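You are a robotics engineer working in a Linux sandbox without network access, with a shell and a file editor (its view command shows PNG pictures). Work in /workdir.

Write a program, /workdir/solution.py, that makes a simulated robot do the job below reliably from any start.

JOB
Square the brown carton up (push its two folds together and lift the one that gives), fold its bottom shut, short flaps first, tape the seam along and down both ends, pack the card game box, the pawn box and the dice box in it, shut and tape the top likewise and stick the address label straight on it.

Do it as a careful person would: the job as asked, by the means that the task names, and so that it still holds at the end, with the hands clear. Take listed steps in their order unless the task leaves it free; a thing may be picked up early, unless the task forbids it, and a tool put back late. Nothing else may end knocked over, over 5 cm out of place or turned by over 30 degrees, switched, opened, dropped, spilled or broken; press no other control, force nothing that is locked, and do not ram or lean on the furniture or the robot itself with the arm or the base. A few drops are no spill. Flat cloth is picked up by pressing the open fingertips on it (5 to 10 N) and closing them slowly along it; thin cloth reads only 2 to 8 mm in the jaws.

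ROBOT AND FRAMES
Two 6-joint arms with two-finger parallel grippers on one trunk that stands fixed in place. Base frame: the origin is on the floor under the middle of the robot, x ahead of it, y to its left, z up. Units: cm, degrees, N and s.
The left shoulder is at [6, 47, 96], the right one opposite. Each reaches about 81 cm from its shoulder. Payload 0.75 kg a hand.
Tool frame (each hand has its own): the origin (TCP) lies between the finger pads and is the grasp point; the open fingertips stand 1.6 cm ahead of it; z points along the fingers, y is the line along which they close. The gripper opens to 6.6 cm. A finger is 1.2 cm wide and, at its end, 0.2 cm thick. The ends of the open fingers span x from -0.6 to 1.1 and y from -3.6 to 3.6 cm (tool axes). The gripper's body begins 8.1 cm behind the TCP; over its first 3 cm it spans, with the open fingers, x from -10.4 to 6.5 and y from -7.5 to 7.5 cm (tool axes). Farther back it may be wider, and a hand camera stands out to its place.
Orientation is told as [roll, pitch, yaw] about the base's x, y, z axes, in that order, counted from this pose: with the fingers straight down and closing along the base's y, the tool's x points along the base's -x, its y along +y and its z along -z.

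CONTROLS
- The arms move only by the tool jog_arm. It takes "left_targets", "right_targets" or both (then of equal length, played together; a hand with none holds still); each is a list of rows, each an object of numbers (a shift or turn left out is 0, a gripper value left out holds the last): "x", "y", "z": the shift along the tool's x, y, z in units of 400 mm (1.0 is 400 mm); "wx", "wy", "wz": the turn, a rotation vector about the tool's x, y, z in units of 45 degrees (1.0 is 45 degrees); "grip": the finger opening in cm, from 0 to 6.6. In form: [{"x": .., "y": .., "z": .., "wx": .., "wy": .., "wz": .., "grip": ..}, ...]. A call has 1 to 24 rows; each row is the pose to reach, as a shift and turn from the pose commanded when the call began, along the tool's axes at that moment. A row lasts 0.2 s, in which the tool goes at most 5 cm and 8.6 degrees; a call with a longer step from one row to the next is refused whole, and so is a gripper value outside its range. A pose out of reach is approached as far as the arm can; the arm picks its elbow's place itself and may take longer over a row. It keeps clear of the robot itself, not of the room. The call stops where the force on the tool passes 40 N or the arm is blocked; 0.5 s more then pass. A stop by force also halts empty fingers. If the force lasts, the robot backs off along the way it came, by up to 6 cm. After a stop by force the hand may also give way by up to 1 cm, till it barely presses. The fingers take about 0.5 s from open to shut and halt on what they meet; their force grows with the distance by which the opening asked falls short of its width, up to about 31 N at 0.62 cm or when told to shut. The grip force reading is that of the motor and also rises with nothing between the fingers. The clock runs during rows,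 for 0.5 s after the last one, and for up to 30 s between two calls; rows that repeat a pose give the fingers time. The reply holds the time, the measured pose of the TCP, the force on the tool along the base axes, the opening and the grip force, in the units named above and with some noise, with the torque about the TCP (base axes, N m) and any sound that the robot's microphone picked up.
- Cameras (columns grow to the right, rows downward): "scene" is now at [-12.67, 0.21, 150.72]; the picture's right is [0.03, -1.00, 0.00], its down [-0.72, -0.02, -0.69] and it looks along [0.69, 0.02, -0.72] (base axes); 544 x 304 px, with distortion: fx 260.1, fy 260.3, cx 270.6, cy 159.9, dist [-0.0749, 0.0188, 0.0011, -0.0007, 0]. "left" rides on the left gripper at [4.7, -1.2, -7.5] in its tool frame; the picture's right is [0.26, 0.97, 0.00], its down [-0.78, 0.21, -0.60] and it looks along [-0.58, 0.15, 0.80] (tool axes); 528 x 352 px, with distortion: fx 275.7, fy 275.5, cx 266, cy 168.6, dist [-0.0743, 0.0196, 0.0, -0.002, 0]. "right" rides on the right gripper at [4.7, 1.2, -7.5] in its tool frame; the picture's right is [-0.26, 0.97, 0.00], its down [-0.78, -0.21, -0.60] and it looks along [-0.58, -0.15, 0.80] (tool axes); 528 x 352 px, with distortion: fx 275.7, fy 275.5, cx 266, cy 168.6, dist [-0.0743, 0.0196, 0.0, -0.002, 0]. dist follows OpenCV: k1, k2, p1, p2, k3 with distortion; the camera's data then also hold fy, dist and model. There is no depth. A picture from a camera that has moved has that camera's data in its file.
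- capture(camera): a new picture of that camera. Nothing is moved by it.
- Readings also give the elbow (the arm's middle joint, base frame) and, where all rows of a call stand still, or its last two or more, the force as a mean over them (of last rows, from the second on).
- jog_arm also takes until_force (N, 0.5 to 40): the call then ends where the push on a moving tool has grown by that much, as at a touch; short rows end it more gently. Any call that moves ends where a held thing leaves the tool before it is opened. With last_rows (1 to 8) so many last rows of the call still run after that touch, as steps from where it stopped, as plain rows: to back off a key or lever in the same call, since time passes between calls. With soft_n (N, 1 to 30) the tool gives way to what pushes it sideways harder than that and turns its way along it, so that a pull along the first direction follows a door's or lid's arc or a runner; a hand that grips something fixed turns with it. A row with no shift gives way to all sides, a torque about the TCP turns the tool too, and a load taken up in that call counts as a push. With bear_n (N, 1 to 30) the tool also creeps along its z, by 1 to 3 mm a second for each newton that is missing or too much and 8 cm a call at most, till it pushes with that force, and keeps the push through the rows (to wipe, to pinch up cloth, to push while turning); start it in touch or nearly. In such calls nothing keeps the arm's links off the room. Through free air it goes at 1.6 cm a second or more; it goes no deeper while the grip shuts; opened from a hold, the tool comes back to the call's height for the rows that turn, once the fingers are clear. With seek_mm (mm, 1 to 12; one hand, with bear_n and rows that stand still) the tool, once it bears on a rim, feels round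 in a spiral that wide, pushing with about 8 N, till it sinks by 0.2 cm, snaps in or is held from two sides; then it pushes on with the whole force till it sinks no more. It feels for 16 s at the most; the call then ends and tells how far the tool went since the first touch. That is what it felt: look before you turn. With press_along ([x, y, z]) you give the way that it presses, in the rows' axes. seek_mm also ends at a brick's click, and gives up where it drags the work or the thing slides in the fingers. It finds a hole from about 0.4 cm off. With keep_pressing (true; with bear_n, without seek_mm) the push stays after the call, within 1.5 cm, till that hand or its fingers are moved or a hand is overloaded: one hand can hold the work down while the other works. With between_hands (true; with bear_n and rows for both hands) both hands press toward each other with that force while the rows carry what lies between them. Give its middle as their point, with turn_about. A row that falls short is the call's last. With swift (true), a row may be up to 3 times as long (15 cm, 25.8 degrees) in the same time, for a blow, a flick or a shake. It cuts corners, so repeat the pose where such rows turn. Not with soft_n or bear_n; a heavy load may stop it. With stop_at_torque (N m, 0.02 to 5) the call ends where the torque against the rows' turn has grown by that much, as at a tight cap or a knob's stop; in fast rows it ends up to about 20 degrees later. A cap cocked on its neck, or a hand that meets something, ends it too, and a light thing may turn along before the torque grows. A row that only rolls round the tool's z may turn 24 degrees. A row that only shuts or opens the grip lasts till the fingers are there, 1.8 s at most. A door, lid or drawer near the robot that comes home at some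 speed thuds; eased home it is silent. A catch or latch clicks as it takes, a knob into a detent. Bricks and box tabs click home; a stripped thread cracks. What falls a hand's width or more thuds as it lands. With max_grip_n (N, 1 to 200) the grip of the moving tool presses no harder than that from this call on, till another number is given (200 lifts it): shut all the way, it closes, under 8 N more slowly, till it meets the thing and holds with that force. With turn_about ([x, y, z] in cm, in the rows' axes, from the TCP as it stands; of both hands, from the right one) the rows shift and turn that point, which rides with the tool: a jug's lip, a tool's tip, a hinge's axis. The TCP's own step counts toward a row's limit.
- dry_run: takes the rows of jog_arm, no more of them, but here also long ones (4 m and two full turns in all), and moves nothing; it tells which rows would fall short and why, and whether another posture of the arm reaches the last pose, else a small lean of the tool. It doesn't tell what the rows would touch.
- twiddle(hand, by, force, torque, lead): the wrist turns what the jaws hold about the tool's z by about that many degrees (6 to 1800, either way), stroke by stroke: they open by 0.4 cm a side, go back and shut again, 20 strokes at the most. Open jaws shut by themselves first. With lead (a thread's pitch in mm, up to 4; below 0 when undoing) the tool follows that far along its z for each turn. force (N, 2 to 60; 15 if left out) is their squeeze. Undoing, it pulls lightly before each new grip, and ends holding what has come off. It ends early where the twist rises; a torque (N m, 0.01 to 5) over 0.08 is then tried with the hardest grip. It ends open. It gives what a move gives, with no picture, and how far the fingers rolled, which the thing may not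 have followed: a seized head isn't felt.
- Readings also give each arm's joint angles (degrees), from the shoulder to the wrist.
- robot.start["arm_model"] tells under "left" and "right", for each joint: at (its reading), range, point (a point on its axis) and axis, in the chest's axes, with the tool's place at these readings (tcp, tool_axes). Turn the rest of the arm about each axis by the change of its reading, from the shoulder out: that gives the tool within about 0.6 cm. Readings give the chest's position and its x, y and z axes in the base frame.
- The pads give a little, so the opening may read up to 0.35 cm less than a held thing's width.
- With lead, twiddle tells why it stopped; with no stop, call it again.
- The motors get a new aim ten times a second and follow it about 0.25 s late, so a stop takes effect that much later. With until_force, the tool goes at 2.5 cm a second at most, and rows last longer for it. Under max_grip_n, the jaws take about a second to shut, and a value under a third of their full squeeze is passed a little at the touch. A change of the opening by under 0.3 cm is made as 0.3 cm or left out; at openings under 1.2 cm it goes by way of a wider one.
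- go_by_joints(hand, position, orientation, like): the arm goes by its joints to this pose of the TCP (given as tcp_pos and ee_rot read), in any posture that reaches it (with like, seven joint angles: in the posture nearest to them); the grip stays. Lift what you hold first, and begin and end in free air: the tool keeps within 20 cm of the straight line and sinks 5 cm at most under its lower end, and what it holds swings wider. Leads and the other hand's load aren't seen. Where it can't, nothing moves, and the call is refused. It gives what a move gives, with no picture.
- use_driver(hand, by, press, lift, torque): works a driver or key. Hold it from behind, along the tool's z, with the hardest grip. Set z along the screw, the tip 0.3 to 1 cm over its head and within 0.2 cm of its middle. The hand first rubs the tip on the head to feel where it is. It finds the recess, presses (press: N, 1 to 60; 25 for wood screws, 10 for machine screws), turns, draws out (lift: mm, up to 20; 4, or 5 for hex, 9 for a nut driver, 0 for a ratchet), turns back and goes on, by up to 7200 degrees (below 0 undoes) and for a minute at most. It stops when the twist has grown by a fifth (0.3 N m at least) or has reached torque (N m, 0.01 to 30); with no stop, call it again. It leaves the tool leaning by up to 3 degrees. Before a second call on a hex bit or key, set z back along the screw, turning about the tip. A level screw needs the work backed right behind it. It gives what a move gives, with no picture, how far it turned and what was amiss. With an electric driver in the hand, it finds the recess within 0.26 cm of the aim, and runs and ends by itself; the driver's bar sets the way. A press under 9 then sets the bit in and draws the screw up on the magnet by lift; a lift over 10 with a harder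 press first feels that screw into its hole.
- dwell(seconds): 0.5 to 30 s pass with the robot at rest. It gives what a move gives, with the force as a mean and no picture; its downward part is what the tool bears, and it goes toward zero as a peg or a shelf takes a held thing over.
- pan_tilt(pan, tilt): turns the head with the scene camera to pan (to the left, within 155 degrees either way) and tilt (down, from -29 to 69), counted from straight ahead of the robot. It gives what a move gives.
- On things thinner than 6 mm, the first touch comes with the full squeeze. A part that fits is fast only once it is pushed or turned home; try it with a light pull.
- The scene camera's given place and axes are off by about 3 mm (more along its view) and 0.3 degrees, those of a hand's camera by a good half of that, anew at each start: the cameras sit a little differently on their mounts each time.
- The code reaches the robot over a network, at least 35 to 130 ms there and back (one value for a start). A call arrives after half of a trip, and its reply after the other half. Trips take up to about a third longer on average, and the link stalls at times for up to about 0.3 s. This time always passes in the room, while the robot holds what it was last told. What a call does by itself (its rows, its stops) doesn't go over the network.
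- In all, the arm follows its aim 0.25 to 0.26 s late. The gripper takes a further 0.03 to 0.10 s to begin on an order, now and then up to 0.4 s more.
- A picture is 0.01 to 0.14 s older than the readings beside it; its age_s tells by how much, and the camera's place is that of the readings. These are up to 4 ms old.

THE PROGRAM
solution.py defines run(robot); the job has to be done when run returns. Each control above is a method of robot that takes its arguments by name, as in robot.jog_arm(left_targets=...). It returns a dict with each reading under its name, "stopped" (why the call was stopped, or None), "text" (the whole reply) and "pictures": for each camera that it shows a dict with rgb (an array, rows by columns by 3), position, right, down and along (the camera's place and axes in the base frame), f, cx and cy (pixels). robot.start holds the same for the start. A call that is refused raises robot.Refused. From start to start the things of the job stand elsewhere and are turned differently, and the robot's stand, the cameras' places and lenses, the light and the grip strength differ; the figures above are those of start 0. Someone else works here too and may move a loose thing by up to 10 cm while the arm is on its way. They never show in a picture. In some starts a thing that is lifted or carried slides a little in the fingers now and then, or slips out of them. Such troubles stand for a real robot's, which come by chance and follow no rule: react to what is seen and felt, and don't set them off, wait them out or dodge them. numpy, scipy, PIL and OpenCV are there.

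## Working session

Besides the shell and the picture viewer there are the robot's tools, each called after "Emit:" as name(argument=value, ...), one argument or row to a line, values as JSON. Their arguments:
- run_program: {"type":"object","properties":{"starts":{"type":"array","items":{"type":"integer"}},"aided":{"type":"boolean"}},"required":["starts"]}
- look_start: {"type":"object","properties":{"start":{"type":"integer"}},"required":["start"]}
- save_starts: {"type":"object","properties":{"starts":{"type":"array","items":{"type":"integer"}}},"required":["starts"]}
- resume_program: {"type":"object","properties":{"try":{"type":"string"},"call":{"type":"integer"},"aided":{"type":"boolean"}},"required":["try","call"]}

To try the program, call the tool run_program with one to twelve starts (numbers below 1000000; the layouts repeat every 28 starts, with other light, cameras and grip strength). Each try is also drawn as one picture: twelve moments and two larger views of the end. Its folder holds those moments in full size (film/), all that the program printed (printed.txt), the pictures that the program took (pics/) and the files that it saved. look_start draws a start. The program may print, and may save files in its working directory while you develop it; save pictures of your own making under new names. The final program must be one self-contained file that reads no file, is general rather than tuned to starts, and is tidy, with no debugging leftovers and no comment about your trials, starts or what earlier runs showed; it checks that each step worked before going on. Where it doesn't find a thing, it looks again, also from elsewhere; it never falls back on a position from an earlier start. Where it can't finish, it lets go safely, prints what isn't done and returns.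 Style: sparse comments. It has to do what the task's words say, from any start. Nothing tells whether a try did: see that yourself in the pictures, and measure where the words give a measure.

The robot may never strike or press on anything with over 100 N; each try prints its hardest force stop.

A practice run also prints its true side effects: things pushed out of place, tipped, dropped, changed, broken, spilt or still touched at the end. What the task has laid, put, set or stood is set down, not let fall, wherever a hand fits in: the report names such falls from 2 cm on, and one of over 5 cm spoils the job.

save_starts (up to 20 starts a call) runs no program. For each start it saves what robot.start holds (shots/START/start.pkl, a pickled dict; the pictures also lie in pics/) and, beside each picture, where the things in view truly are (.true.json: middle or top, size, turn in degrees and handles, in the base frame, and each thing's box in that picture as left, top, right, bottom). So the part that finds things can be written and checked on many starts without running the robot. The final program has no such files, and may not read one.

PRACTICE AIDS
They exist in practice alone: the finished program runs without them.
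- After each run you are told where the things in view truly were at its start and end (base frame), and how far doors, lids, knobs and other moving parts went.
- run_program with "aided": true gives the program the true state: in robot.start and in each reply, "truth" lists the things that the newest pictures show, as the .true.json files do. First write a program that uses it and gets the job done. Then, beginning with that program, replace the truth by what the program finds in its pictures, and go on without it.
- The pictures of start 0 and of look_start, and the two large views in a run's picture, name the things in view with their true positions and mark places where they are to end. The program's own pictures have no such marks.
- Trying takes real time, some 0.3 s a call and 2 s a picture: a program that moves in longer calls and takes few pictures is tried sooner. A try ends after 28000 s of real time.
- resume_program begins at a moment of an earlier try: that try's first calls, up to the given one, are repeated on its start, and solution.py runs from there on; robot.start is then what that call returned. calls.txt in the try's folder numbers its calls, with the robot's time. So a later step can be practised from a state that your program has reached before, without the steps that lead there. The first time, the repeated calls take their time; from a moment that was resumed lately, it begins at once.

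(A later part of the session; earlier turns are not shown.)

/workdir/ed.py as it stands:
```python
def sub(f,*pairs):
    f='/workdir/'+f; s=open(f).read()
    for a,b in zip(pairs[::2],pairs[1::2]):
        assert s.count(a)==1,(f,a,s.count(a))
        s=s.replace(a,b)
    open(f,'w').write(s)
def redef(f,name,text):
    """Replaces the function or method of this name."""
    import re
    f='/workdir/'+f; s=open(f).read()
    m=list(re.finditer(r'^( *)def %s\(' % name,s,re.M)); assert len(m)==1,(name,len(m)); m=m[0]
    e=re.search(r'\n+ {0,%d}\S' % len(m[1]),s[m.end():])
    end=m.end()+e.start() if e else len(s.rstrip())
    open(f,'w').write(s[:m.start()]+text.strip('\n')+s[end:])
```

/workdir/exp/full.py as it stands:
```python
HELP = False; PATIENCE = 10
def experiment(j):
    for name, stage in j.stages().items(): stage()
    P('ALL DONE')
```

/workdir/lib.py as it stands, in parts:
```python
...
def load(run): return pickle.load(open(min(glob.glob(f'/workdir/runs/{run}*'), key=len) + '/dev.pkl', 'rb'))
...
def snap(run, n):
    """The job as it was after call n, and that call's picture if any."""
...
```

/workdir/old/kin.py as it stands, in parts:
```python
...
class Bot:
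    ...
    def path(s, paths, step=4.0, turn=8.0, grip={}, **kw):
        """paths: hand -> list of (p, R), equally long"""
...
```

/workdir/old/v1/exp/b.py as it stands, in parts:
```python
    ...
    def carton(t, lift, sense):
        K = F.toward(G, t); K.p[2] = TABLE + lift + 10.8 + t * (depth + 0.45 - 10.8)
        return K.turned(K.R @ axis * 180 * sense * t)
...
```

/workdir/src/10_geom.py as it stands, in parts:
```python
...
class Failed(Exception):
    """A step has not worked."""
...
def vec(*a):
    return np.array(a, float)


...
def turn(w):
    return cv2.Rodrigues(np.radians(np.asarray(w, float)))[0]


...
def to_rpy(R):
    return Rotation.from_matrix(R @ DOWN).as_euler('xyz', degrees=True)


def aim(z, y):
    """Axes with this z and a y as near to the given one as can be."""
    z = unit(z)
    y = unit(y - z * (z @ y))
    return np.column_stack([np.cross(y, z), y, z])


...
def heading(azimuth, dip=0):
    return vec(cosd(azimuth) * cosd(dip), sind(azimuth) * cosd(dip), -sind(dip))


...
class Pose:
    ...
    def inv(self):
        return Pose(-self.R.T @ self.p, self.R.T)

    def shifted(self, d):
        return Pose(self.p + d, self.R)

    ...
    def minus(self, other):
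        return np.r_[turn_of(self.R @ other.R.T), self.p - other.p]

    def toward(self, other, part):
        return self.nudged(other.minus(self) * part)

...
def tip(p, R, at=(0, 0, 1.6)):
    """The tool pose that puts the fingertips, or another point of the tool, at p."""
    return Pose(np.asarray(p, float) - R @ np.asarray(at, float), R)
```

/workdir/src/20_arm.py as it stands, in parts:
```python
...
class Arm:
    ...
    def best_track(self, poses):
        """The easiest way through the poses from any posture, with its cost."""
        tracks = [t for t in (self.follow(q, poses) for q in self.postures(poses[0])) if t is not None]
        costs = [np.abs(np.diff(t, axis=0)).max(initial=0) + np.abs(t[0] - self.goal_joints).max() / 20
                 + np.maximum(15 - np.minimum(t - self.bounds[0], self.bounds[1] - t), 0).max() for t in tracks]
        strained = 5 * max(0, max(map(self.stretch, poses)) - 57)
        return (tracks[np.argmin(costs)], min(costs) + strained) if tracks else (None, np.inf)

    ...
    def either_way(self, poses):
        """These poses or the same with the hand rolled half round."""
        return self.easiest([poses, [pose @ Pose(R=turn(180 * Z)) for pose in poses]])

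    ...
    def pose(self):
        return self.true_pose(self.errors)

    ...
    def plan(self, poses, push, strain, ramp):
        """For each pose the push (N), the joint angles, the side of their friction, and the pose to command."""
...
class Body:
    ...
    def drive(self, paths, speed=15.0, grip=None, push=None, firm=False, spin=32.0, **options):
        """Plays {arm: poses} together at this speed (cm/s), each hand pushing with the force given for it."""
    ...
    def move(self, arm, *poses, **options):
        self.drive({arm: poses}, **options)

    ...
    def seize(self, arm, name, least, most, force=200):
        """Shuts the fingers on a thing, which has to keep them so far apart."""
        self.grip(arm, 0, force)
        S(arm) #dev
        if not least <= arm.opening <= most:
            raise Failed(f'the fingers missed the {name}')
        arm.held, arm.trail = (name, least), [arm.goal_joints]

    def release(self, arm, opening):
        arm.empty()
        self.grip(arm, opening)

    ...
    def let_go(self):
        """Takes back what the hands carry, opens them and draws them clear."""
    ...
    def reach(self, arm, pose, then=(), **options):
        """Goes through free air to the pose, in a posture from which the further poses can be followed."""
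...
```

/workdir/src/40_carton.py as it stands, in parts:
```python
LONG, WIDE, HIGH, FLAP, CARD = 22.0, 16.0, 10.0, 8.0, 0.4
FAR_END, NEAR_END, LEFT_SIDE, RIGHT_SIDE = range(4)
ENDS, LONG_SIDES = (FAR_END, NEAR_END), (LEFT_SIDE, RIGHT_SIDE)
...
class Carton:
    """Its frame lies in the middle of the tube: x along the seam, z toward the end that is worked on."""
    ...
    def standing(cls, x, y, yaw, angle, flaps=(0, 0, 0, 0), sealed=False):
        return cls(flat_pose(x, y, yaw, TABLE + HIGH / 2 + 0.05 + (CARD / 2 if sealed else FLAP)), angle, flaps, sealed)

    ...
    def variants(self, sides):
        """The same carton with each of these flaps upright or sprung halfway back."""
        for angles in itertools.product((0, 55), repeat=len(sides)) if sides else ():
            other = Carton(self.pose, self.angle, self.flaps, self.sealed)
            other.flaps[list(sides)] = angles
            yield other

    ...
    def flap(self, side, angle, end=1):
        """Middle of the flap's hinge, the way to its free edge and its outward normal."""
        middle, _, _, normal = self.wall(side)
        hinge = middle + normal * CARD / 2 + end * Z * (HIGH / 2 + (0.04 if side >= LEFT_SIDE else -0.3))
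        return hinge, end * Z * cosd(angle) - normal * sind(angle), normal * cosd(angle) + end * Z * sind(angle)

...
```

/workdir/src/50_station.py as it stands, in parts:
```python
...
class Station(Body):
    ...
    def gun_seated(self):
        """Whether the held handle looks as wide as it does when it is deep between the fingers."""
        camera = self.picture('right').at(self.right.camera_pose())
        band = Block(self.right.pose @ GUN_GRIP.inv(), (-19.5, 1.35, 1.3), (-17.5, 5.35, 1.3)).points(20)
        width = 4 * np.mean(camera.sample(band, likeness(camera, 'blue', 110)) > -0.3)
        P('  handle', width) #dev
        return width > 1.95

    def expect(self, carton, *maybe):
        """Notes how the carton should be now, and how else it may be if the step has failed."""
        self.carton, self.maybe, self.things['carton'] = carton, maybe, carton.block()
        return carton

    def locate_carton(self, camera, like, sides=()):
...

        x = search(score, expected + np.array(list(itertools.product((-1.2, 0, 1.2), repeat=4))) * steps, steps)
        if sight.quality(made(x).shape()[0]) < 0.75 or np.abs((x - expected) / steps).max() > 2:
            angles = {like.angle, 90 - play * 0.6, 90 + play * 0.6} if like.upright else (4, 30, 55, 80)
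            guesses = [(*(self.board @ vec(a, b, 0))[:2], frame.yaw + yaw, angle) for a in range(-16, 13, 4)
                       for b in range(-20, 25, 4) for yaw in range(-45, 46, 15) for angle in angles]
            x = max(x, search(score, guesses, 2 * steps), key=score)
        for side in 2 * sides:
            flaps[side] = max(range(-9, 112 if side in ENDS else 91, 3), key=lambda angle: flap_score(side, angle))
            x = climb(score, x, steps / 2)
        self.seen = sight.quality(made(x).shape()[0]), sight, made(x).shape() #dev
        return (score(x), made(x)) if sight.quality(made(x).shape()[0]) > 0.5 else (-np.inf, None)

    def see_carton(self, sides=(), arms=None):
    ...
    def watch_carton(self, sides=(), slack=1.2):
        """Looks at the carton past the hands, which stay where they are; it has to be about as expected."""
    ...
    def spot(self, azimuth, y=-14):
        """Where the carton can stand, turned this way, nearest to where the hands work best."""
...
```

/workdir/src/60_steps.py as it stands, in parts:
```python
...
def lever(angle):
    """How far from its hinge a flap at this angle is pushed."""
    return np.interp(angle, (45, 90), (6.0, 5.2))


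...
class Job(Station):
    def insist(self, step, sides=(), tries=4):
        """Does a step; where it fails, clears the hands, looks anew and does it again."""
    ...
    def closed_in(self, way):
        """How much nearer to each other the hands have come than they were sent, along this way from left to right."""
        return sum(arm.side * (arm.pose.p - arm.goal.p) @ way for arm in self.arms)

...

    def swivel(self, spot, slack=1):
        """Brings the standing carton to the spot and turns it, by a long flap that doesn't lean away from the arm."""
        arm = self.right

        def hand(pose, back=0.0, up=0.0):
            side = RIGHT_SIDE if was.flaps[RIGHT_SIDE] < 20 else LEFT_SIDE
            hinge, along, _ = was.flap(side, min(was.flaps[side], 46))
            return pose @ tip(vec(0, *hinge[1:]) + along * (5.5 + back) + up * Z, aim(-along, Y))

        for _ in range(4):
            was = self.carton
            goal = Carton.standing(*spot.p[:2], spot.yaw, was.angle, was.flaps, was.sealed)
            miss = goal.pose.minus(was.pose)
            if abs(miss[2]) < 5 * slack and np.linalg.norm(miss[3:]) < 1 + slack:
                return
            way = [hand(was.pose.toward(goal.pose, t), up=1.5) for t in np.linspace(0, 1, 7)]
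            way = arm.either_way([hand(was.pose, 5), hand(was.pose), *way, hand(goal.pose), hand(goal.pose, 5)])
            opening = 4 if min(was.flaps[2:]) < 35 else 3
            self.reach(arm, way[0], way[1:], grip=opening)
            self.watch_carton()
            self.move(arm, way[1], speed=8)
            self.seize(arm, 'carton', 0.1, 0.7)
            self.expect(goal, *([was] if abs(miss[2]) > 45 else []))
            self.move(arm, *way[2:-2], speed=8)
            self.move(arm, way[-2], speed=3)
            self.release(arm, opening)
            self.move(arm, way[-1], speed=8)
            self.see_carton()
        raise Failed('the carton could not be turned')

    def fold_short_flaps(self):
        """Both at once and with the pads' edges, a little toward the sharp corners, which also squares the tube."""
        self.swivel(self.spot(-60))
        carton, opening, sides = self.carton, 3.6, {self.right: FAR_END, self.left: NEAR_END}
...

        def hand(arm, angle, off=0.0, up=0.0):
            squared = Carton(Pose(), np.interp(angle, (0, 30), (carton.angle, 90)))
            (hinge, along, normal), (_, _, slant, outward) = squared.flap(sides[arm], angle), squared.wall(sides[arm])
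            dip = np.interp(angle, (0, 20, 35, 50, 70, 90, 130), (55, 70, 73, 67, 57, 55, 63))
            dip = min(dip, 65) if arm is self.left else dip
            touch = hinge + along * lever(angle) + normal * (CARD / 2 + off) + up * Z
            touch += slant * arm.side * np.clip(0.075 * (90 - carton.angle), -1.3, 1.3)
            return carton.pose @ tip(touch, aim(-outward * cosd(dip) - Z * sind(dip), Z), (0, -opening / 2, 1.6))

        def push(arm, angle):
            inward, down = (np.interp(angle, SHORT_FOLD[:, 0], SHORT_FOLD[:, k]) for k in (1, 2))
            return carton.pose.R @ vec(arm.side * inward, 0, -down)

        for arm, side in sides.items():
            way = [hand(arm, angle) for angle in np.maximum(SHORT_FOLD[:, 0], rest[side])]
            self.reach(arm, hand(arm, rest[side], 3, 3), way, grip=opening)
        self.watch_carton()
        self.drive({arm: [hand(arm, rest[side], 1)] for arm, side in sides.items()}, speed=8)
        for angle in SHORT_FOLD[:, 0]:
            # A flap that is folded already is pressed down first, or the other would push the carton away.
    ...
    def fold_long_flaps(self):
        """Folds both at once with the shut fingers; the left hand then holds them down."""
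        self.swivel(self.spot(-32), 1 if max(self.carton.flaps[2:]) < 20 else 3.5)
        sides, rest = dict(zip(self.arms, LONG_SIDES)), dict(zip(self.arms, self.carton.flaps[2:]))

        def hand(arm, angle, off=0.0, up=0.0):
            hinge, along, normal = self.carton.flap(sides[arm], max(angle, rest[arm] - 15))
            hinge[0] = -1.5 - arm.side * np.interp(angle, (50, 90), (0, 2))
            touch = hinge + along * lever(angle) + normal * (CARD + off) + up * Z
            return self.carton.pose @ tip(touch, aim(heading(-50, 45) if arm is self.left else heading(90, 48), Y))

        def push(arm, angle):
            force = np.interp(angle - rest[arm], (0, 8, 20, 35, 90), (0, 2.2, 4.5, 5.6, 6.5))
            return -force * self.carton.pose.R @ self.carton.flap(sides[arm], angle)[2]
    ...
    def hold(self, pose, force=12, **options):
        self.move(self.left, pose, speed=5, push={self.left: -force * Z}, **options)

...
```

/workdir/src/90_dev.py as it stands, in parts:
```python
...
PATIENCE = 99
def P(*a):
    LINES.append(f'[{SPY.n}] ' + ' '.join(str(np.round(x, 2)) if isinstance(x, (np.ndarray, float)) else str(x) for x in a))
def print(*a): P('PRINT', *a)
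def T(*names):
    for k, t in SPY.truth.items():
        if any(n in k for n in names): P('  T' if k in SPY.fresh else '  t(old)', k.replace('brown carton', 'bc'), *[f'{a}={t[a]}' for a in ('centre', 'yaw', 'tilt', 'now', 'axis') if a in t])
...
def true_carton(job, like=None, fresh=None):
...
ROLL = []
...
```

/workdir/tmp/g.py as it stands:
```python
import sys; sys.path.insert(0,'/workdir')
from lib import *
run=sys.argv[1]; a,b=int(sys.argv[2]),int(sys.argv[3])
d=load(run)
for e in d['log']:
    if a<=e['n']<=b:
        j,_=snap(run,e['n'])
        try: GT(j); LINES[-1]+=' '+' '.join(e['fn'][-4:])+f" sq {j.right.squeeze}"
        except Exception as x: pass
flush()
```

```bash
cd /workdir && cat src/40_carton.py; cat > tmp/f2.py <<'EOF'
import sys; sys.path.insert(0,'/workdir')
from lib import *
rows=[]
for r in sorted(glob.glob('runs/08[0379]_start*')+glob.glob('runs/093_start*')):
    run=os.path.basename(r); d=load(run); log=d['log']
    ns=[e['n'] for e in log if e['fn'][-3:]==['fold_long_flaps','watch_carton','picture']]
    for a,b in zip(ns,ns[1:]):
        if b-a==5:
            try:
                j,_=snap(run,a); c0=true_carton(j,j.carton); plan=j.carton; j,_=snap(run,b); c=true_carton(j,j.carton)
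                m=c0.pose.inv()@c.pose
                L=c.pose.inv()@j.left.pose@(1.6*Z); R=c.pose.inv()@j.right.pose@(1.6*Z)
                rows.append((c.flaps[2],f"{run} {b} {'top' if plan.sealed else 'bot'} fl {np.round(c.flaps)} th {c.angle:.1f} moved {np.round(m.p[:2],1)} {m.yaw:.1f} L {np.round(L,1)} R {np.round(R,1)}"))
            except Exception as x: pass
rows.sort()
for r in rows[:14]+rows[-3:]: print(r[1])
print(np.round([r[0] for r in rows if 'top' in r[1]])); print(np.round([r[0] for r in rows if 'bot' in r[1]]))
EOF
python3 tmp/f2.py; ./zoom 093_start90:468 093_start90:473 093_start90:477 093_start90:482
```

```text
LONG, WIDE, HIGH, FLAP, CARD = 22.0, 16.0, 10.0, 8.0, 0.4
FAR_END, NEAR_END, LEFT_SIDE, RIGHT_SIDE = range(4)
ENDS, LONG_SIDES = (FAR_END, NEAR_END), (LEFT_SIDE, RIGHT_SIDE)
LYING = np.array([[0.0, 0, 1], [1, 0, 0], [0, 1, 0]])


class Carton:
    """Its frame lies in the middle of the tube: x along the seam, z toward the end that is worked on."""

    def __init__(self, pose, angle=90.0, flaps=(0, 0, 0, 0), sealed=False):
        self.pose, self.angle, self.flaps, self.sealed = pose, angle, vec(*flaps), sealed

    @classmethod
    def lying(cls, base, angle):
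        """Lying on a long wall; the base frame is under the middle of that wall, with x along the tube."""
        return cls(base @ Pose((0, -WIDE / 2 * cosd(angle), CARD + WIDE / 2 * sind(angle)), LYING), angle)

    @classmethod
    def standing(cls, x, y, yaw, angle, flaps=(0, 0, 0, 0), sealed=False):
        return cls(flat_pose(x, y, yaw, TABLE + HIGH / 2 + 0.05 + (CARD / 2 if sealed else FLAP)), angle, flaps, sealed)

    @property
    def upright(self):
        return self.pose.R[2, 2] > 0.7

    @property
    def base(self):
        return self.pose @ Carton.lying(Pose(), self.angle).pose.inv()

    @property
    def rim(self):
        return self.pose @ Pose(Z * HIGH / 2)

    def other_end(self):
        return Carton(self.pose @ Pose(R=turn(180 * X)), 180 - self.angle)

    def variants(self, sides):
        """The same carton with each of these flaps upright or sprung halfway back."""
        for angles in itertools.product((0, 55), repeat=len(sides)) if sides else ():
            other = Carton(self.pose, self.angle, self.flaps, self.sealed)
            other.flaps[list(sides)] = angles
            yield other

    def wall(self, side):
        """Middle of the wall's inner face, half its length, its direction and its outward normal."""
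        slant, sign = vec(-cosd(self.angle), sind(self.angle), 0), 1 - 2 * (side % 2)
        if side >= LEFT_SIDE:
            return sign * slant * WIDE / 2, LONG / 2, X, sign * Y
        return sign * X * LONG / 2, WIDE / 2, slant, sign * np.cross(slant, Z)

    def flap(self, side, angle, end=1):
        """Middle of the flap's hinge, the way to its free edge and its outward normal."""
        middle, _, _, normal = self.wall(side)
        hinge = middle + normal * CARD / 2 + end * Z * (HIGH / 2 + (0.04 if side >= LEFT_SIDE else -0.3))
        return hinge, end * Z * cosd(angle) - normal * sind(angle), normal * cosd(angle) + end * Z * sind(angle)

    def shape(self):
        faces, weights = [], []
        for side, angle in enumerate(self.flaps):
            (_, half, along, normal), (hinge, way, _) = self.wall(side), self.flap(side, angle)
            span, corner = along * (2 * half + CARD), hinge - along * (half + CARD / 2)
            foot = -Z * (hinge[2] + HIGH / 2 + (CARD / 2 if self.sealed else FLAP))
            covered = side < LEFT_SIDE and min(self.flaps[2:]) > 70
            faces += [parallelogram(corner + normal * CARD / 4, span, foot), parallelogram(corner, span, way * FLAP)]
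            weights += [(min(abs(angle) / 30, 1), 0.5, 1, 0.5),
                        vec(0, 0.6, side < LEFT_SIDE or angle < 84, 0.6) * (not covered)]
        return self.pose @ np.array(faces), np.array(weights)

    def block(self):
        x, y = LONG / 2 + CARD + WIDE / 2 * abs(cosd(self.angle)), CARD + WIDE / 2 * sind(self.angle)
        below, above = CARD if self.sealed else FLAP, max(CARD, FLAP * cosd(self.flaps).max())
        return Block(self.pose, (-x, -y, -HIGH / 2 - below), (x, y, HIGH / 2 + above))
093_start90 473 top fl [94. 95. 16. 37.] th 92.0 moved [ 0.  -0.7] 0.1 L [-0.8  7.4  9.7] R [-1.5 -4.8  9.8]
087_start58 424 top fl [94. 97. 24. 34.] th 92.1 moved [ 0.1 -0.3] 0.2 L [-1.   6.3 10.3] R [-1.4 -5.   9.9]
080_start39 410 top fl [96. 96. 25. 35.] th 92.1 moved [ 0.1 -0.5] 0.6 L [-1.2  6.5  9.9] R [-1.5 -5.1  9.9]
093_start95 418 top fl [96. 97. 25. 34.] th 92.1 moved [ 0.1 -0.2] 0.3 L [-1.2  6.5  9.8] R [-1.4 -5.1 10.1]
083_start44 425 top fl [96. 96. 26. 35.] th 92.1 moved [ 0.1 -0.5] 1.9 L [-1.   6.4  9.8] R [-1.4 -5.   9.9]
089_start84 434 top fl [95. 96. 26. 34.] th 92.1 moved [ 0.  -0.2] 0.1 L [-1.1  6.4  9.9] R [-1.5 -4.9 10. ]
089_start66 418 top fl [95. 96. 27. 34.] th 92.1 moved [ 0.  -0.3] 0.3 L [-1.5  6.2  9.9] R [-1.7 -5.1  9.8]
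087_start65 566 top fl [95. 95. 27. 36.] th 92.1 moved [-0.  -0.1] 0.2 L [-1.2  6.2 10. ] R [-1.4 -5.   9.9]
093_start94 422 top fl [96. 95. 28. 35.] th 92.1 moved [ 0.1 -0.3] 0.5 L [-1.5  6.3  9.9] R [-1.8 -4.8 10.1]
080_start37 418 top fl [95. 96. 28. 36.] th 92.1 moved [ 0.  -0.2] 0.6 L [-1.4  6.2  9.8] R [-1.5 -4.9 10. ]
087_start61 427 top fl [95. 96. 28. 33.] th 92.0 moved [ 0.1 -0.4] 0.6 L [-1.4  6.1 10. ] R [-1.7 -5.1 10. ]
089_start68 440 top fl [95. 95. 28. 34.] th 92.1 moved [ 0.2 -0.3] 1.1 L [-1.3  6.1  9.9] R [-1.6 -5.1 10.1]
087_start56 423 top fl [94. 96. 28. 34.] th 92.1 moved [ 0.1 -0.3] 0.2 L [-1.1  6.3  9.9] R [-1.5 -5.  10. ]
087_start60 444 top fl [96. 95. 28. 35.] th 92.1 moved [ 0. -0.] -0.1 L [-1.4  6.1  9.8] R [-1.5 -5.1 10. ]
083_start44 110 bot fl [97. 96. 38. 34.] th 92.4 moved [ 0.2 -0.3] -0.0 L [-1.5  5.3  9.6] R [-1.5 -5.3  9.8]
080_start42 107 bot fl [96. 96. 38. 35.] th 92.4 moved [ 0.4 -0.2] -0.4 L [-1.6  5.5  9.9] R [-1.6 -5.1  9.9]
093_start91 109 bot fl [95. 95. 38. 34.] th 92.3 moved [ 0.3 -0. ] -0.7 L [-1.8  5.2  9.7] R [-1.6 -5.3  9.8]
[16. 24. 25. 25. 26. 26. 27. 27. 28. 28. 28. 28. 28. 28. 28. 29. 29. 29. 29. 29. 29. 30. 30. 30. 30. 30. 30. 30. 30. 30. 31. 31. 31. 31. 31. 31. 31. 31. 31. 31. 32. 32. 33. 33. 33. 33. 34. 34. 34.
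 36.]
[29. 30. 31. 32. 32. 33. 33. 34. 34. 34. 34. 34. 34. 34. 34. 34. 34. 34. 35. 35. 35. 35. 35. 35. 35. 35. 35. 35. 36. 36. 36. 36. 36. 36. 36. 36. 36. 36. 36. 36. 36. 36. 36. 36. 37. 37. 37. 37. 38.
 38. 38.]
```

View /workdir/tmp/m.png

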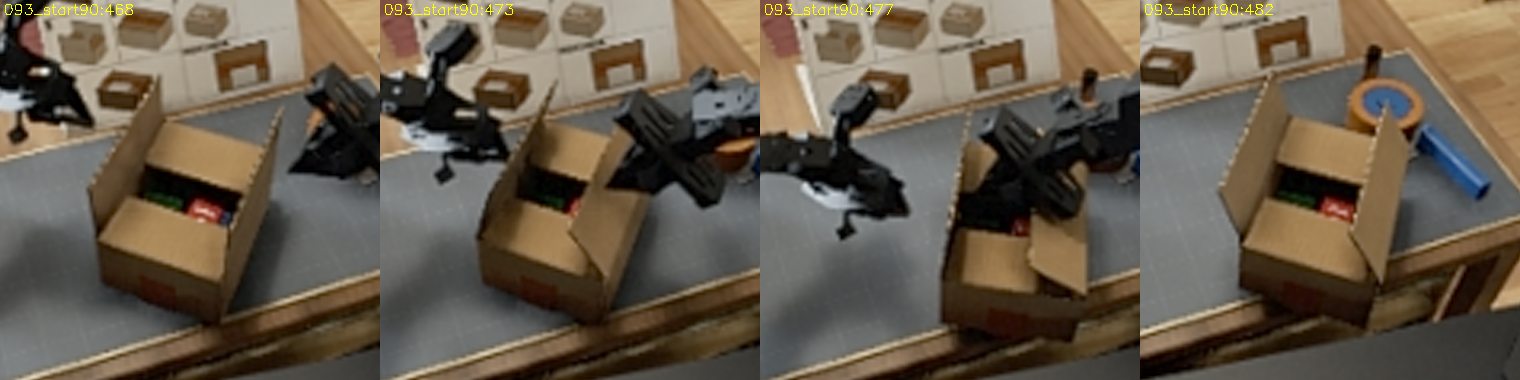

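```bash
cd /workdir && cat > tmp/f3.py <<'EOF'
import sys; sys.path.insert(0,'/workdir')
from lib import *
for a in sys.argv[1:]:
    run,b=a.split(':'); b=int(b); log={e['n']:e for e in load(run)['log']}
    j,_=snap(run,b-5); C=true_carton(j,j.carton).pose
    print(run,b)
    for n in (b-4,b-3,b-2,b-1,b+1,b+2,b+3):
        j,_=snap(run,n); s=''
        for arm in j.arms:
            s+=f" | {arm.name[0]} tip {np.round(C.inv()@arm.pose@(1.6*Z),1)} goal {np.round((C.inv()@arm.goal@(1.6*Z))[1:],1)} F {np.round(C.R.T@arm.force,0)} st {np.round(arm.strain[[0,3,4]],1)}"
        print(n,re.sub(r' +',' ',s))
EOF
python3 tmp/f3.py 093_start90:473 093_start90:110 087_start58:424 093_start91:425; grep -n "\] see.*\[94 94 [0-9][0-9] 3[0-9]\]" runs/093_start9[01]/log.txt | cut -c1-80
```

```text
093_start90 473
469  | l tip [-1.8 9.2 10.8] goal [ 9.3 11.1] F [-7. 2. 1.] st [ 0. 0. -0.] | r tip [-1.4 -9.9 10.9] goal [-9.8 11.1] F [-2. -4. 1.] st [0. 0. 0.]
470  | l tip [-1.7 7.6 10.8] goal [ 7.5 11. ] F [-9. 4. 0.] st [-0.2 0.1 0.2] | r tip [-1.6 -8.1 11. ] goal [-8. 11.1] F [-1. -6. 0.] st [ 0.2 0.1 -0.1]
471  | l tip [-1.4 7. 10.5] goal [ 6.3 10.8] F [-9. 8. 2.] st [-0.1 0.1 0.3] | r tip [-1.4 -6.9 10.7] goal [-6.8 10.8] F [ -2. -10. 3.] st [ 0. 0.2 -0. ]
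472  | l tip [-0.8 6.7 9.7] goal [ 4.8 10.2] F [-7. 11. 2.] st [0.4 0.3 0.1] | r tip [-1.5 -5.5 9.8] goal [-5.3 10.2] F [ -2. -11. 3.] st [ 0.2 0.1 -0. ]
474  | l tip [-2.9 0.9 8.1] goal [3.2 9.2] F [-4. 2. 0.] st [1.8 0.4 0.1] | r tip [-2. -4.6 8.8] goal [-4.7 9.2] F [-1. -3. 1.] st [ 0.3 -0.2 -0.1]
475  | l tip [-3.6 0.9 5.9] goal [2.4 7.3] F [10. -4. -1.] st [ 0. 0.5 -0.2] | r tip [-0.6 -4.1 6.7] goal [-3.9 7.3] F [-1. -3. 4.] st [-0.1 0.1 -0.3]
476  | l tip [-3.4 3.5 3.8] goal [2.2 5.5] F [ 9. -3. -2.] st [-1.1 0.2 -0.8] | r tip [-0.1 -3.5 5.5] goal [-3.7 5.5] F [-4. 1. 12.] st [-0.2 0.1 -0.3]
093_start90 110
106  | l tip [-1.4 9.2 10.7] goal [ 9.3 11. ] F [ 1. -1. 2.] st [0. 0. 0.] | r tip [-1.4 -9.9 10.9] goal [-9.9 11. ] F [-2. -3. 0.] st [-0. 0. 0.]
107  | l tip [-1.1 7.8 10.6] goal [ 7.4 11. ] F [-10. 6. 1.] st [-0.1 0.1 -0.2] | r tip [-1.5 -8. 10.8] goal [-8.1 11. ] F [-1. -7. 0.] st [ 0.2 -0.3 -0.3]
108  | l tip [-0.8 7.2 10.5] goal [ 6.2 10.7] F [-10. 10. -1.] st [ 0.3 0.2 -0. ] | r tip [-1.4 -6.9 10.6] goal [-6.9 10.7] F [-1. -9. 1.] st [-0.2 0.6 0.2]
109  | l tip [-1.2 5.2 9.8] goal [ 4.7 10.1] F [-3. 9. 2.] st [ 1.1 0. -0.1] | r tip [-1.5 -5.6 9.7] goal [-5.4 10.1] F [ 0. -10. 1.] st [0. 0.2 0.2]
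111  | l tip [-1.3 3.1 8.3] goal [3.1 9.1] F [-7. 9. 2.] st [1.3 0.2 0.1] | r tip [-1.5 -4.7 8.8] goal [-4.7 9.1] F [-1. -8. 5.] st [ 0.2 0.3 -0.2]
112  | l tip [-2.6 1.8 7.1] goal [2.3 7.2] F [12. -1. 4.] st [1.3 0.2 0.2] | r tip [-1. -3.7 6.9] goal [-3.9 7.2] F [-4. -5. 5.] st [ 0. -0.4 -0.1]
113  | l tip [-3.4 1.6 5.9] goal [2.2 5.4] F [ 9. -2. 7.] st [ 0.9 0.3 -0.6] | r tip [ 0. -3.5 5.3] goal [-3.8 5.4] F [-7. -1. 13.] st [-0.8 -0.3 -0.4]
087_start58 424
420  | l tip [-1.6 9.2 11. ] goal [ 9.3 11.1] F [-4. 0. 1.] st [-0. -0. 0.] | r tip [-1.4 -9.8 11. ] goal [-9.9 11. ] F [-1. -3. 0.] st [-0. -0. 0.]
421  | l tip [-1.3 7.5 11.2] goal [ 7.5 11. ] F [-7. 4. 1.] st [ 0. -0.3 -0.4] | r tip [-1.4 -8. 10.9] goal [-8. 11.] F [-1. -6. -0.] st [ 0.1 -0.8 -0.2]
422  | l tip [-1.2 6.7 11.1] goal [ 6.2 10.8] F [-8. 7. 2.] st [ 0. -0. -0.4] | r tip [-1.2 -6.9 10.6] goal [-6.8 10.8] F [ -2. -11. 2.] st [ 0.1 -0.7 -0.2]
423  | l tip [-0.9 5.9 10.3] goal [ 4.8 10.2] F [-6. 10. 4.] st [ 0.3 0. -0.4] | r tip [-1.3 -5.4 9.9] goal [-5.3 10.2] F [ -1. -11. 2.] st [ 0.2 -0.3 -0.1]
425  | l tip [-1. 4.1 9. ] goal [3.2 9.2] F [-5. 8. 5.] st [ 1.2 -0.2 -0. ] | r tip [-1.3 -4.4 9.1] goal [-4.6 9.2] F [-0. -7. 6.] st [ 0.3 -0.2 0.1]
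426  | l tip [-2.4 2.3 7.6] goal [2.4 7.3] F [10. 2. 4.] st [1.7 0. 0.1] | r tip [-1.4 -3.6 7.1] goal [-3.8 7.3] F [-4. -4. 7.] st [ 0.1 -0.7 0. ]
427  | l tip [-3.6 1.6 5.8] goal [2.3 5.4] F [ 8. -0. 4.] st [ 1.7 0. -0.4] | r tip [ 0.3 -3.6 5.3] goal [-3.7 5.4] F [-7. -6. 10.] st [-0.9 -0.6 -0.3]
093_start91 425
421  | l tip [-1.8 7.6 10.8] goal [ 7.5 11. ] F [-8. 4. 1.] st [-0.1 0.1 -0.2] | r tip [-1.5 -8. 10.9] goal [-8. 11.] F [-2. -7. 1.] st [ 0. 0. -0.]
422  | l tip [-1.6 6.9 10.7] goal [ 6.2 10.8] F [-6. 9. 4.] st [-0. 0.1 0.2] | r tip [-1.4 -6.9 10.6] goal [-6.8 10.8] F [ -2. -11. 3.] st [-0. -0.3 0.1]
423  | l tip [-1.4 5.7 9.9] goal [ 4.8 10.2] F [-7. 9. 4.] st [0.5 0.1 0.2] | r tip [-1.5 -5.5 10. ] goal [-5.4 10.2] F [ -1. -10. 3.] st [ 0.1 0.5 -0.1]
424  | l tip [-1.4 5.7 9.9] goal [ 4.8 10.2] F [-7. 9. 4.] st [0.5 0.1 0.2] | r tip [-1.5 -5.5 10. ] goal [-5.4 10.2] F [ -1. -10. 3.] st [ 0.1 0.5 -0.1]
426  | l tip [-2.6 2.7 7.5] goal [2.6 7.3] F [6. 3. 3.] st [ 1.8 0.2 -0.1] | r tip [-1.7 -3.4 6.9] goal [-3.6 7.3] F [-4. -5. 6.] st [0. 0.1 0.1]
427  | l tip [-3.9 2. 5.6] goal [2.4 5.4] F [10. -2. 6.] st [ 1.9 -0.1 0.2] | r tip [ 0.3 -3.4 5.2] goal [-3.4 5.4] F [-5. -3. 8.] st [-1. 0.7 -0.3]
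428  | l tip [-3.9 2. 5.6] goal [2.4 5.4] F [10. -2. 6.] st [ 1.9 -0.1 0.2] | r tip [ 0.3 -3.4 5.2] goal [-3.4 5.4] F [-5. -3. 8.] st [-1. 0.7 -0.3]
```

```bash
cd /workdir && cat > tmp/f4.py <<'EOF'
import sys; sys.path.insert(0,'/workdir')
from lib import *
j,_=snap('093_start90',482); arm=j.right; spot=j.spot(-32); print(arm.limits.T)
for (x,y,yaw) in ((36.4,-25.7,-30),(39,-20,-25),(46,-8,-40),(48,-5,-30),(42,-14,-60)):
  for side in LONG_SIDES:
    out=[]
    for ang in (-20,-9,0,10,20,36,46):
        was=Carton.standing(x,y,yaw,92,(94,94,ang,ang),True); goal=Carton.standing(*spot.p[:2],spot.yaw,92,was.flaps,True)
        def hand(pose, back=0.0, up=0.0):
            hinge, along, _ = was.flap(side, ang)
            return pose @ tip(vec(0, *hinge[1:]) + along * (5.5 + back) + up * Z, aim(-along, Y))
        way = [hand(was.pose.toward(goal.pose, t), up=1.5) for t in np.linspace(0, 1, 7)]
        way = arm.either_way([hand(was.pose, 5), hand(was.pose), *way, hand(goal.pose), hand(goal.pose, 5)])
        out.append(round(min(999,arm.best_track(way)[1])))
    print((x,y,yaw),'LR'[side-2],out)
EOF
python3 tmp/f4.py; ./lg 093_start93 | sed -n '/^\[42[5-9]\]/,/^\[49[2-9]\]/p' | cut -c1-170; python3 tmp/g.py 093_start93 430 442 | cut -c1-110
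```

```text
[[-175. -104.    2. -175. -105. -175.]
 [ 175.   70.  178.  175.  126.  175.]]
(36.4, -25.7, -30) L [999, 999, 38, 13, 10, 8, 11]
(36.4, -25.7, -30) R [8, 9, 9, 10, 12, 999, 999]
(39, -20, -25) L [999, 999, 35, 9, 7, 7, 10]
(39, -20, -25) R [8, 8, 8, 9, 12, 999, 999]
(46, -8, -40) L [999, 999, 999, 37, 10, 8, 12]
(46, -8, -40) R [9, 8, 8, 12, 43, 999, 999]
(48, -5, -30) L [999, 999, 999, 999, 33, 10, 10]
(48, -5, -30) R [8, 9, 11, 33, 999, 999, 999]
(42, -14, -60) L [999, 999, 30, 8, 9, 14, 999]
(42, -14, -60) R [13, 10, 9, 8, 11, 999, 999]
[425] see tape gun q0.92 err [0.1 0.7] 2 
[425] gun (0, 0)
[428] see tape gun q0.90 err [0 0.7] 2 
[430] r tip [40.8 -58.1 77] miss [-0.1 0.1 0.3 0 0 -0.1] F [0.2 -0.8 0.3] w 2.24
[436] handle 0.85
[445] gun (0, 0)
[447] see tape gun q0.92 err [0.2 0.2] 1 
[447] gun (0, 0)
[450] see tape gun q0.88 err [0.2 0.3] 1 
[452] r tip [41.2 -58.2 76.9] miss [-0.1 0.1 0.7 -0 0 -0.2] F [1.7 0.2 -0.1] w 2.2
[453] STOPPED jog_arm stopped in row 10 (right hand): the held thing left the tool; the commanded pose is now the measured one
[454] PRINT the tape gun slipped out of the fingers; trying again
[454] at seal take_gun move drive play check_holds
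[461] scores [np.float64(4228.0), np.float64(4219.0), np.float64(4264.0), np.float64(4269.0), np.float64(4311.0)]
[461] see [43 -14.8 81.2] yaw -31.1 th 92.4 [94 94 54 57] q0.97 
[464] see [43.1 -14.8 81.2] yaw -31.2 th 91.3 [94 94 54 57] q0.97 err [-0 -0.2] 0.7 th-1 [-0 -1 1 4]
[472] see [42.8 -14.8 81.2] yaw -30.7 th 92.4 [94 94 90 90] q0.87 err [-0.4 -0.1] 1.3 th+0 [-0 -1 -0 -0]
[475] l tip [39.3 -11.4 86.9] miss [0.6 -0.3 0.4 0.9 0.7 0.1] F [4.7 -4.5 11.4] w 6.58
[477] see [42.9 -14.8 81.2] yaw -30.9 th 92.4 [94 94 90 90] q0.86 err [-0.3 -0.1] 1.1 th+0 [-0 -1 -0 -0]
[478] see tape gun q0.93 err [0.4 0.4] 1 
[478] gun (0, 0)
[480] see tape gun q0.90 err [0.3 0.5] 1 
[480] gun (0, 0)
[483] see tape gun q0.88 err [-0.1 0.2] 1 
[485] r tip [41.6 -59.2 76.9] miss [0.1 0.3 -0.1 -0.3 -0.1 -0.2] F [-0.3 0.7 2.4] w 2.2
[491] handle 2.02
[491] G roller [0 -0.4 0.4] turn [0 0 -0] 2.17
[499] far f5.6 sk6 sl0.0 y-0.3 (-18.8,0.8,2.0)S (12.7,-0.9,-4.3) (12.6,-0.2,-4.3)R (12.6,0.2,-1.7) (12.6,-0.0,-1.5)R
[430] G roller [-7.1 -0.8 13.1] turn [ 1. -47. -2.] 2.24 seal take_gun seize grip sq 11.5
[431] G roller [-0.4 -0.2 0.2] turn [ -1. -10. -1.] 2.2 take_gun move drive play sq 12.7
[432] G roller [-0.4 -0.1 0.2] turn [ -1. -10. -1.] 2.17 insist seal take_gun grip sq 27.8
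[433] G roller [-0.3 -0.1 -3.1] turn [ 1. 0. -0.] 2.17 take_gun move drive play sq 28.3
[434] G roller [-0.1 -0.2 -2.8] turn [ 0. -0. -0.] 2.17 glide move drive play sq 28.6
[435] G roller [-0.2 -0.4 -3. ] turn [ 1. 0. -1.] 2.17 glide move drive play sq 27.8
[436] G roller [-0.2 -0.4 -3. ] turn [ 1. 0. -1.] 2.17 insist seal gun_seated picture sq 27.8
[437] G roller [-0.5 0. -5. ] turn [-0. 6. -0.] 2.17 glide move drive play sq 28.0
[438] G roller [-0.6 -0. -5.3] turn [ 0. 7. -0.] 2.17 glide move drive play sq 28.3
[439] G roller [-0.4 -0.5 -0.4] turn [-0. -8. -1.] 2.17 return_gun move drive play sq 28.8
[440] G roller [-0.4 -0.3 -0. ] turn [-2. -9. -1.] 2.2 insist seal return_gun grip sq 12.4
[441] G roller [-6.2 -0.1 12. ] turn [ 1. -45. -0.] 2.2 return_gun move drive play sq 13.2
[442] G roller [-6.6 -0.5 13.2] turn [ 1. -47. -1.] 5.49 seal return_gun release grip sq 0.0
```

```bash
cd /workdir && python3 - <<'EOF'
from ed import *
sub('src/50_station.py', "return width > 1.95", "return width > 1.72", "range(-9, 112 if", "range(-21, 112 if")
redef('src/60_steps.py', 'swivel', '''    def swivel(self, spot, slack=1):
        """Brings the standing carton to the spot and turns it, by the long flap that is easier to hold."""
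        arm = self.right

        def way(side, slant):
            hinge, along, _ = was.flap(side, min(was.flaps[side], 46))
            grip = tip(vec(0, *hinge[1:]) + along * 5.5, turn(X * slant) @ aim(-along, Y))
            clear = grip @ Pose(-5 * Z)
            carried = [was.pose.toward(goal.pose, t).shifted(1.5 * Z) @ grip for t in np.linspace(0, 1, 7)]
            poses = arm.either_way([was.pose @ clear, was.pose @ grip, *carried, goal.pose @ grip, goal.pose @ clear])
            return arm.best_track(poses)[1] + 2 * abs(slant) + 20 * (side == LEFT_SIDE), poses

        for _ in range(4):
            was = self.carton
            goal = Carton.standing(*spot.p[:2], spot.yaw, was.angle, was.flaps, was.sealed)
            miss = goal.pose.minus(was.pose)
            if abs(miss[2]) < 5 * slack and np.linalg.norm(miss[3:]) < 1 + slack:
                return
            poses = min(itertools.starmap(way, itertools.product(LONG_SIDES, (0, 12, 24, -12))), key=lambda way: way[0])[1]
            if abs(poses[1].minus(way(RIGHT_SIDE, 0)[1][1])).max() > 0.01: P('swivel unusual', was.flaps, to_rpy(poses[1].R)) #dev
            opening = 4 if min(was.flaps[2:]) < 35 else 3
            self.reach(arm, poses[0], poses[1:], grip=opening)
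            self.watch_carton()
            self.move(arm, poses[1], speed=8)
            self.seize(arm, 'carton', 0.1, 0.7)
            self.expect(goal, *([was] if abs(miss[2]) > 45 else []))
            self.move(arm, *poses[2:-2], speed=8)
            self.move(arm, poses[-2], speed=3)
            self.release(arm, opening)
            self.move(arm, poses[-1], speed=8)
            self.see_carton()
        raise Failed('the carton could not be turned')
''')
sub('src/60_steps.py', '''        def hand(arm, angle, off=0.0, up=0.0):
            hinge, along, normal = self.carton.flap(sides[arm], max(angle, rest[arm] - 15))
            hinge[0] = -1.5 - arm.side * np.interp(angle, (50, 90), (0, 2))
            touch = hinge + along * lever(angle) + normal * (CARD + off) + up * Z
            return self.carton.pose @ tip(touch, aim(heading(-50, 45) if arm is self.left else heading(90, 48), Y))

        def push(arm, angle):
            force = np.interp(angle - rest[arm], (0, 8, 20, 35, 90), (0, 2.2, 4.5, 5.6, 6.5))
            return -force * self.carton.pose.R @ self.carton.flap(sides[arm], angle)[2]

        for arm in (self.right, self.left):
            self.reach(arm, hand(arm, 0, 3, 4), [hand(arm, angle) for angle in (0, 35, 70, 90)], grip=0)
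        self.watch_carton()
        self.drive({arm: [hand(arm, 0, 2.5, 1), hand(arm, 0, 1)] for arm in self.arms}, speed=8)
        for angle in (8, 20, 35, 50, 70, 90):
            self.drive({arm: [hand(arm, angle)] for arm in self.arms}, speed=4, firm=True,
                       push={arm: push(arm, angle) for arm in self.arms})
            self.carton.flaps[2:] = np.maximum(self.carton.flaps[2:], angle)
''', '''        first = min(0, *rest.values())

        def folded(arm, angle):
            """A flap that starts farther down keeps its lead, so that both push back alike."""
            return np.clip(angle + rest[arm] - min(rest.values()), rest[arm] - 15, 90)

        def hand(arm, angle, off=0.0, up=0.0):
            hinge, along, normal = self.carton.flap(sides[arm], folded(arm, angle))
            hinge[0] = -1.5 - arm.side * np.interp(angle, (50, 90), (0, 2))
            touch = hinge + along * lever(angle) + normal * (CARD + off) + up * Z
            return self.carton.pose @ tip(touch, aim(heading(-50, 45) if arm is self.left else heading(90, 48), Y))

        def push(arm, angle):
            forces = (0, 2.4, 5.7, 7.2, 7.2) if arm is self.left else (0, 2.2, 4.5, 5.6, 6.5)
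            force = np.interp(angle - min(rest.values()), (0, 8, 20, 35, 90), forces)
            return -force * self.carton.pose.R @ self.carton.flap(sides[arm], folded(arm, angle))[2]

        for arm in (self.right, self.left):
            self.reach(arm, hand(arm, first, 3, 4), [hand(arm, angle) for angle in (0, 35, 70, 90)], grip=0)
        self.watch_carton()
        self.drive({arm: [hand(arm, first, 2.5, 1), hand(arm, first, 1)] for arm in self.arms}, speed=8)
        for angle in (8, 20, 35, 50, 70, 90):
            # A hand that falls behind has to catch up, or it would push the carton away.
            for _ in range(3):
                self.drive({arm: [hand(arm, angle)] for arm in self.arms}, speed=4, firm=True,
                           push={arm: push(arm, angle) for arm in self.arms})
                ROLL.append(f'{angle}:{self.closed_in(-self.carton.pose.R @ Y):.1f}') #dev
                if angle > 50 or self.closed_in(-self.carton.pose.R @ Y) > -0.8:
                    break
            if angle == 90: P('  lag', *ROLL); ROLL.clear() #dev
            self.carton.flaps[2:] = [max(rest[arm], folded(arm, angle)) for arm in self.arms]
''', '''dict(zip(self.arms, self.carton.flaps[2:]))

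        first =''', '''dict(zip(self.arms, self.carton.flaps[2:]))
        first =''')
EOF
sed -n '/def fold_long_flaps/,/def hold/p' src/60_steps.py | head -12; cat lqq; ./mk exp/full.py | tail -3; ./dryall | grep -v "^1[0-9][0-9] right\|finger finger fold_long" | grep -v "^== " | tail -20; grep -h "swivel unusual" tmp/dry*/log.txt | head; grep -L "ALL DONE" tmp/dry*/log.txt
```

```text
    def fold_long_flaps(self):
        """Folds both at once with the shut fingers; the left hand then holds them down."""
        self.swivel(self.spot(-32), 1 if max(self.carton.flaps[2:]) < 20 else 3.5)
        sides, rest = dict(zip(self.arms, LONG_SIDES)), dict(zip(self.arms, self.carton.flaps[2:]))
        first = min(0, *rest.values())

        def folded(arm, angle):
            """A flap that starts farther down keeps its lead, so that both push back alike."""
            return np.clip(angle + rest[arm] - min(rest.values()), rest[arm] - 15, 90)

        def hand(arm, angle, off=0.0, up=0.0):
            hinge, along, normal = self.carton.flap(sides[arm], folded(arm, angle))
#!/bin/bash
for d in runs/$1_start*; do ./lq $(basename $d) | grep -v "G roller\|gun (\|SOUND\|lowest\|^.[0-9]*. at \|C?\|real time\|^$\|shift\|\] top f\|boxes c\|address label" | sed -E 's/(far|near) (f\S+) sk\S+ sl\S+ (y\S+)/\1 \2 \3/' | grep -v "\] \(far f4.8 y-0.3\|near f5.4 y0.4\)" | cut -c1-170; done
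219 right tape gun 1.1 cam insist flip carry
219 right tape gun 1.1 cam insist flip carry
219 right tape gun 1.1 cam insist flip carry
33 left pawn box 1.1 cam insist square_up press
219 right tape gun 1.1 cam insist flip carry
tmp/dry/log.txt
```

```bash
cd /workdir && cat > exp/x.py <<'EOF'
HELP=False; PATIENCE=4
def experiment(j):
    j.let_go()
    j.maybe += tuple(j.carton.variants(LONG_SIDES))
    j.see_carton(LONG_SIDES)
    j.insist(j.seal, LONG_SIDES)
    P('ALL DONE')
EOF
./mk exp/x.py 093_start90 477 | tail -8 | cut -c1-200; sed -i 's/\\|address label"/\\|address label\\|handle 2\\|\\] *lag"/' lqq
```

```text
NEAR 514 right table 0.4 gun seal return_gun move
NEAR 547 arms 1.5 d405 gun run make_way move
NEAR 550 arms 2.4 finger gun press go move
NEAR 555 right carton 1.1 gun lay_tape go move
NEAR 556 right carton 0.6 gun hover go move
ok time 194
left [-14. -33.  47.  -2.  28. -76.] [ 58.  56. 121.  51.  97.  13.]
right [-18. -47.  70. -79.  19. -77.] [101.  32. 130.  77.  99. 168.]
```

Emit:
resume_program(
  try="093_start90",
  call=477,
  aided=true,
)

```text
start 90: the program ran to its end; ended at 980 s after 93 calls; force stops 0; side effects: none; picture: runs/094_start90/film.png
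truly, at the start (base frame, cm): brown carton middle [44.6, -4.2, 76.1], turned -83.0 degrees; card game box middle [32.9, 15.3, 77.0], turned 49.0 degrees; brown carton inside top [40.2, -4.7, 84.2], turned -83.0 degrees; pawn box middle [43.5, 25.5, 77.4], turned 27.0 degrees; dice box middle [27.5, 28.3, 76.9], turned -156.0 degrees; address label middle [52.3, 24.4, 83.4], turned -83.0 degrees; brown carton left bottom flap middle [35.6, -2.2, 76.7], turned to 0.0 degrees (shut 90.0, open 0.0); brown carton front bottom flap middle [35.6, -5.3, 76.1], turned to 0.0 degrees (shut 90.0, open 0.0); brown carton left wall middle [44.3, -1.2, 76.7], turned to 2.0 degrees (shut 90.0, open 0.0); brown carton back bottom flap middle [37.4, -21.1, 77.0], turned to 0.0 degrees (shut 90.0, open 0.0); packing board middle [47.6, -11.9, 75.4], turned -83.0 degrees; brown carton back wall middle [46.5, -20.1, 77.0], turned to 178.0 degrees (shut 90.0, open 0.0); brown carton left top flap middle [53.0, -0.2, 76.7], turned to 0.0 degrees (shut 90.0, open 0.0); brown carton front top flap middle [53.7, -3.1, 76.1], turned to 0.0 degrees (shut 90.0, open 0.0); brown carton back top flap middle [55.6, -19.0, 77.0], turned to 0.0 degrees (shut 90.0, open 0.0); label feeder middle [54.9, 24.7, 79.6], turned -83.0 degrees
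truly, at the end (base frame, cm): brown carton middle [37.5, -21.3, 81.1], turned 148.0 degrees; card game box middle [45.2, -10.3, 77.7], turned 58.0 degrees; pawn box middle [41.4, -16.1, 77.9], turned 56.0 degrees; dice box middle [40.7, -15.3, 80.4], turned -125.0 degrees; address label middle [52.3, 24.4, 83.4], turned -83.0 degrees; blue tape gun middle [51.1, -43.1, 78.8], turned 18.0 degrees; brown carton front top flap middle [39.6, -17.8, 86.2], turned to 90.3 degrees (shut 90.0, open 0.0)
truly, parts that move: brown carton left bottom flap turns from 90 (shut) to 0 (open) degrees: 0 at the start, 0 to 157.3 on the way, 89.7 at the end; brown carton front bottom flap turns from 90 (shut) to 0 (open) degrees: 0 at the start, -0.7 to 90.5 on the way, 90 at the end; brown carton left wall turns from 90 (shut) to 0 (open) degrees: 2 at the start, 2 to 135 on the way, 92 at the end; brown carton back bottom flap turns from 90 (shut) to 0 (open) degrees: 0 at the start, -2.4 to 90.4 on the way, 90.1 at the end; brown carton back wall turns from 90 (shut) to 0 (open) degrees: 178 at the start, 45 to 178 on the way, 88 at the end; brown carton left top flap turns from 90 (shut) to 0 (open) degrees: 0 at the start, 0 to 156.6 on the way, 94.9 at the end; brown carton front top flap turns from 90 (shut) to 0 (open) degrees: 0 at the start, -4.1 to 90.4 on the way, 90.3 at the end; brown carton back top flap turns from 90 (shut) to 0 (open) degrees: 0 at the start, -1.5 to 90.4 on the way, 90.4 at the end
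```

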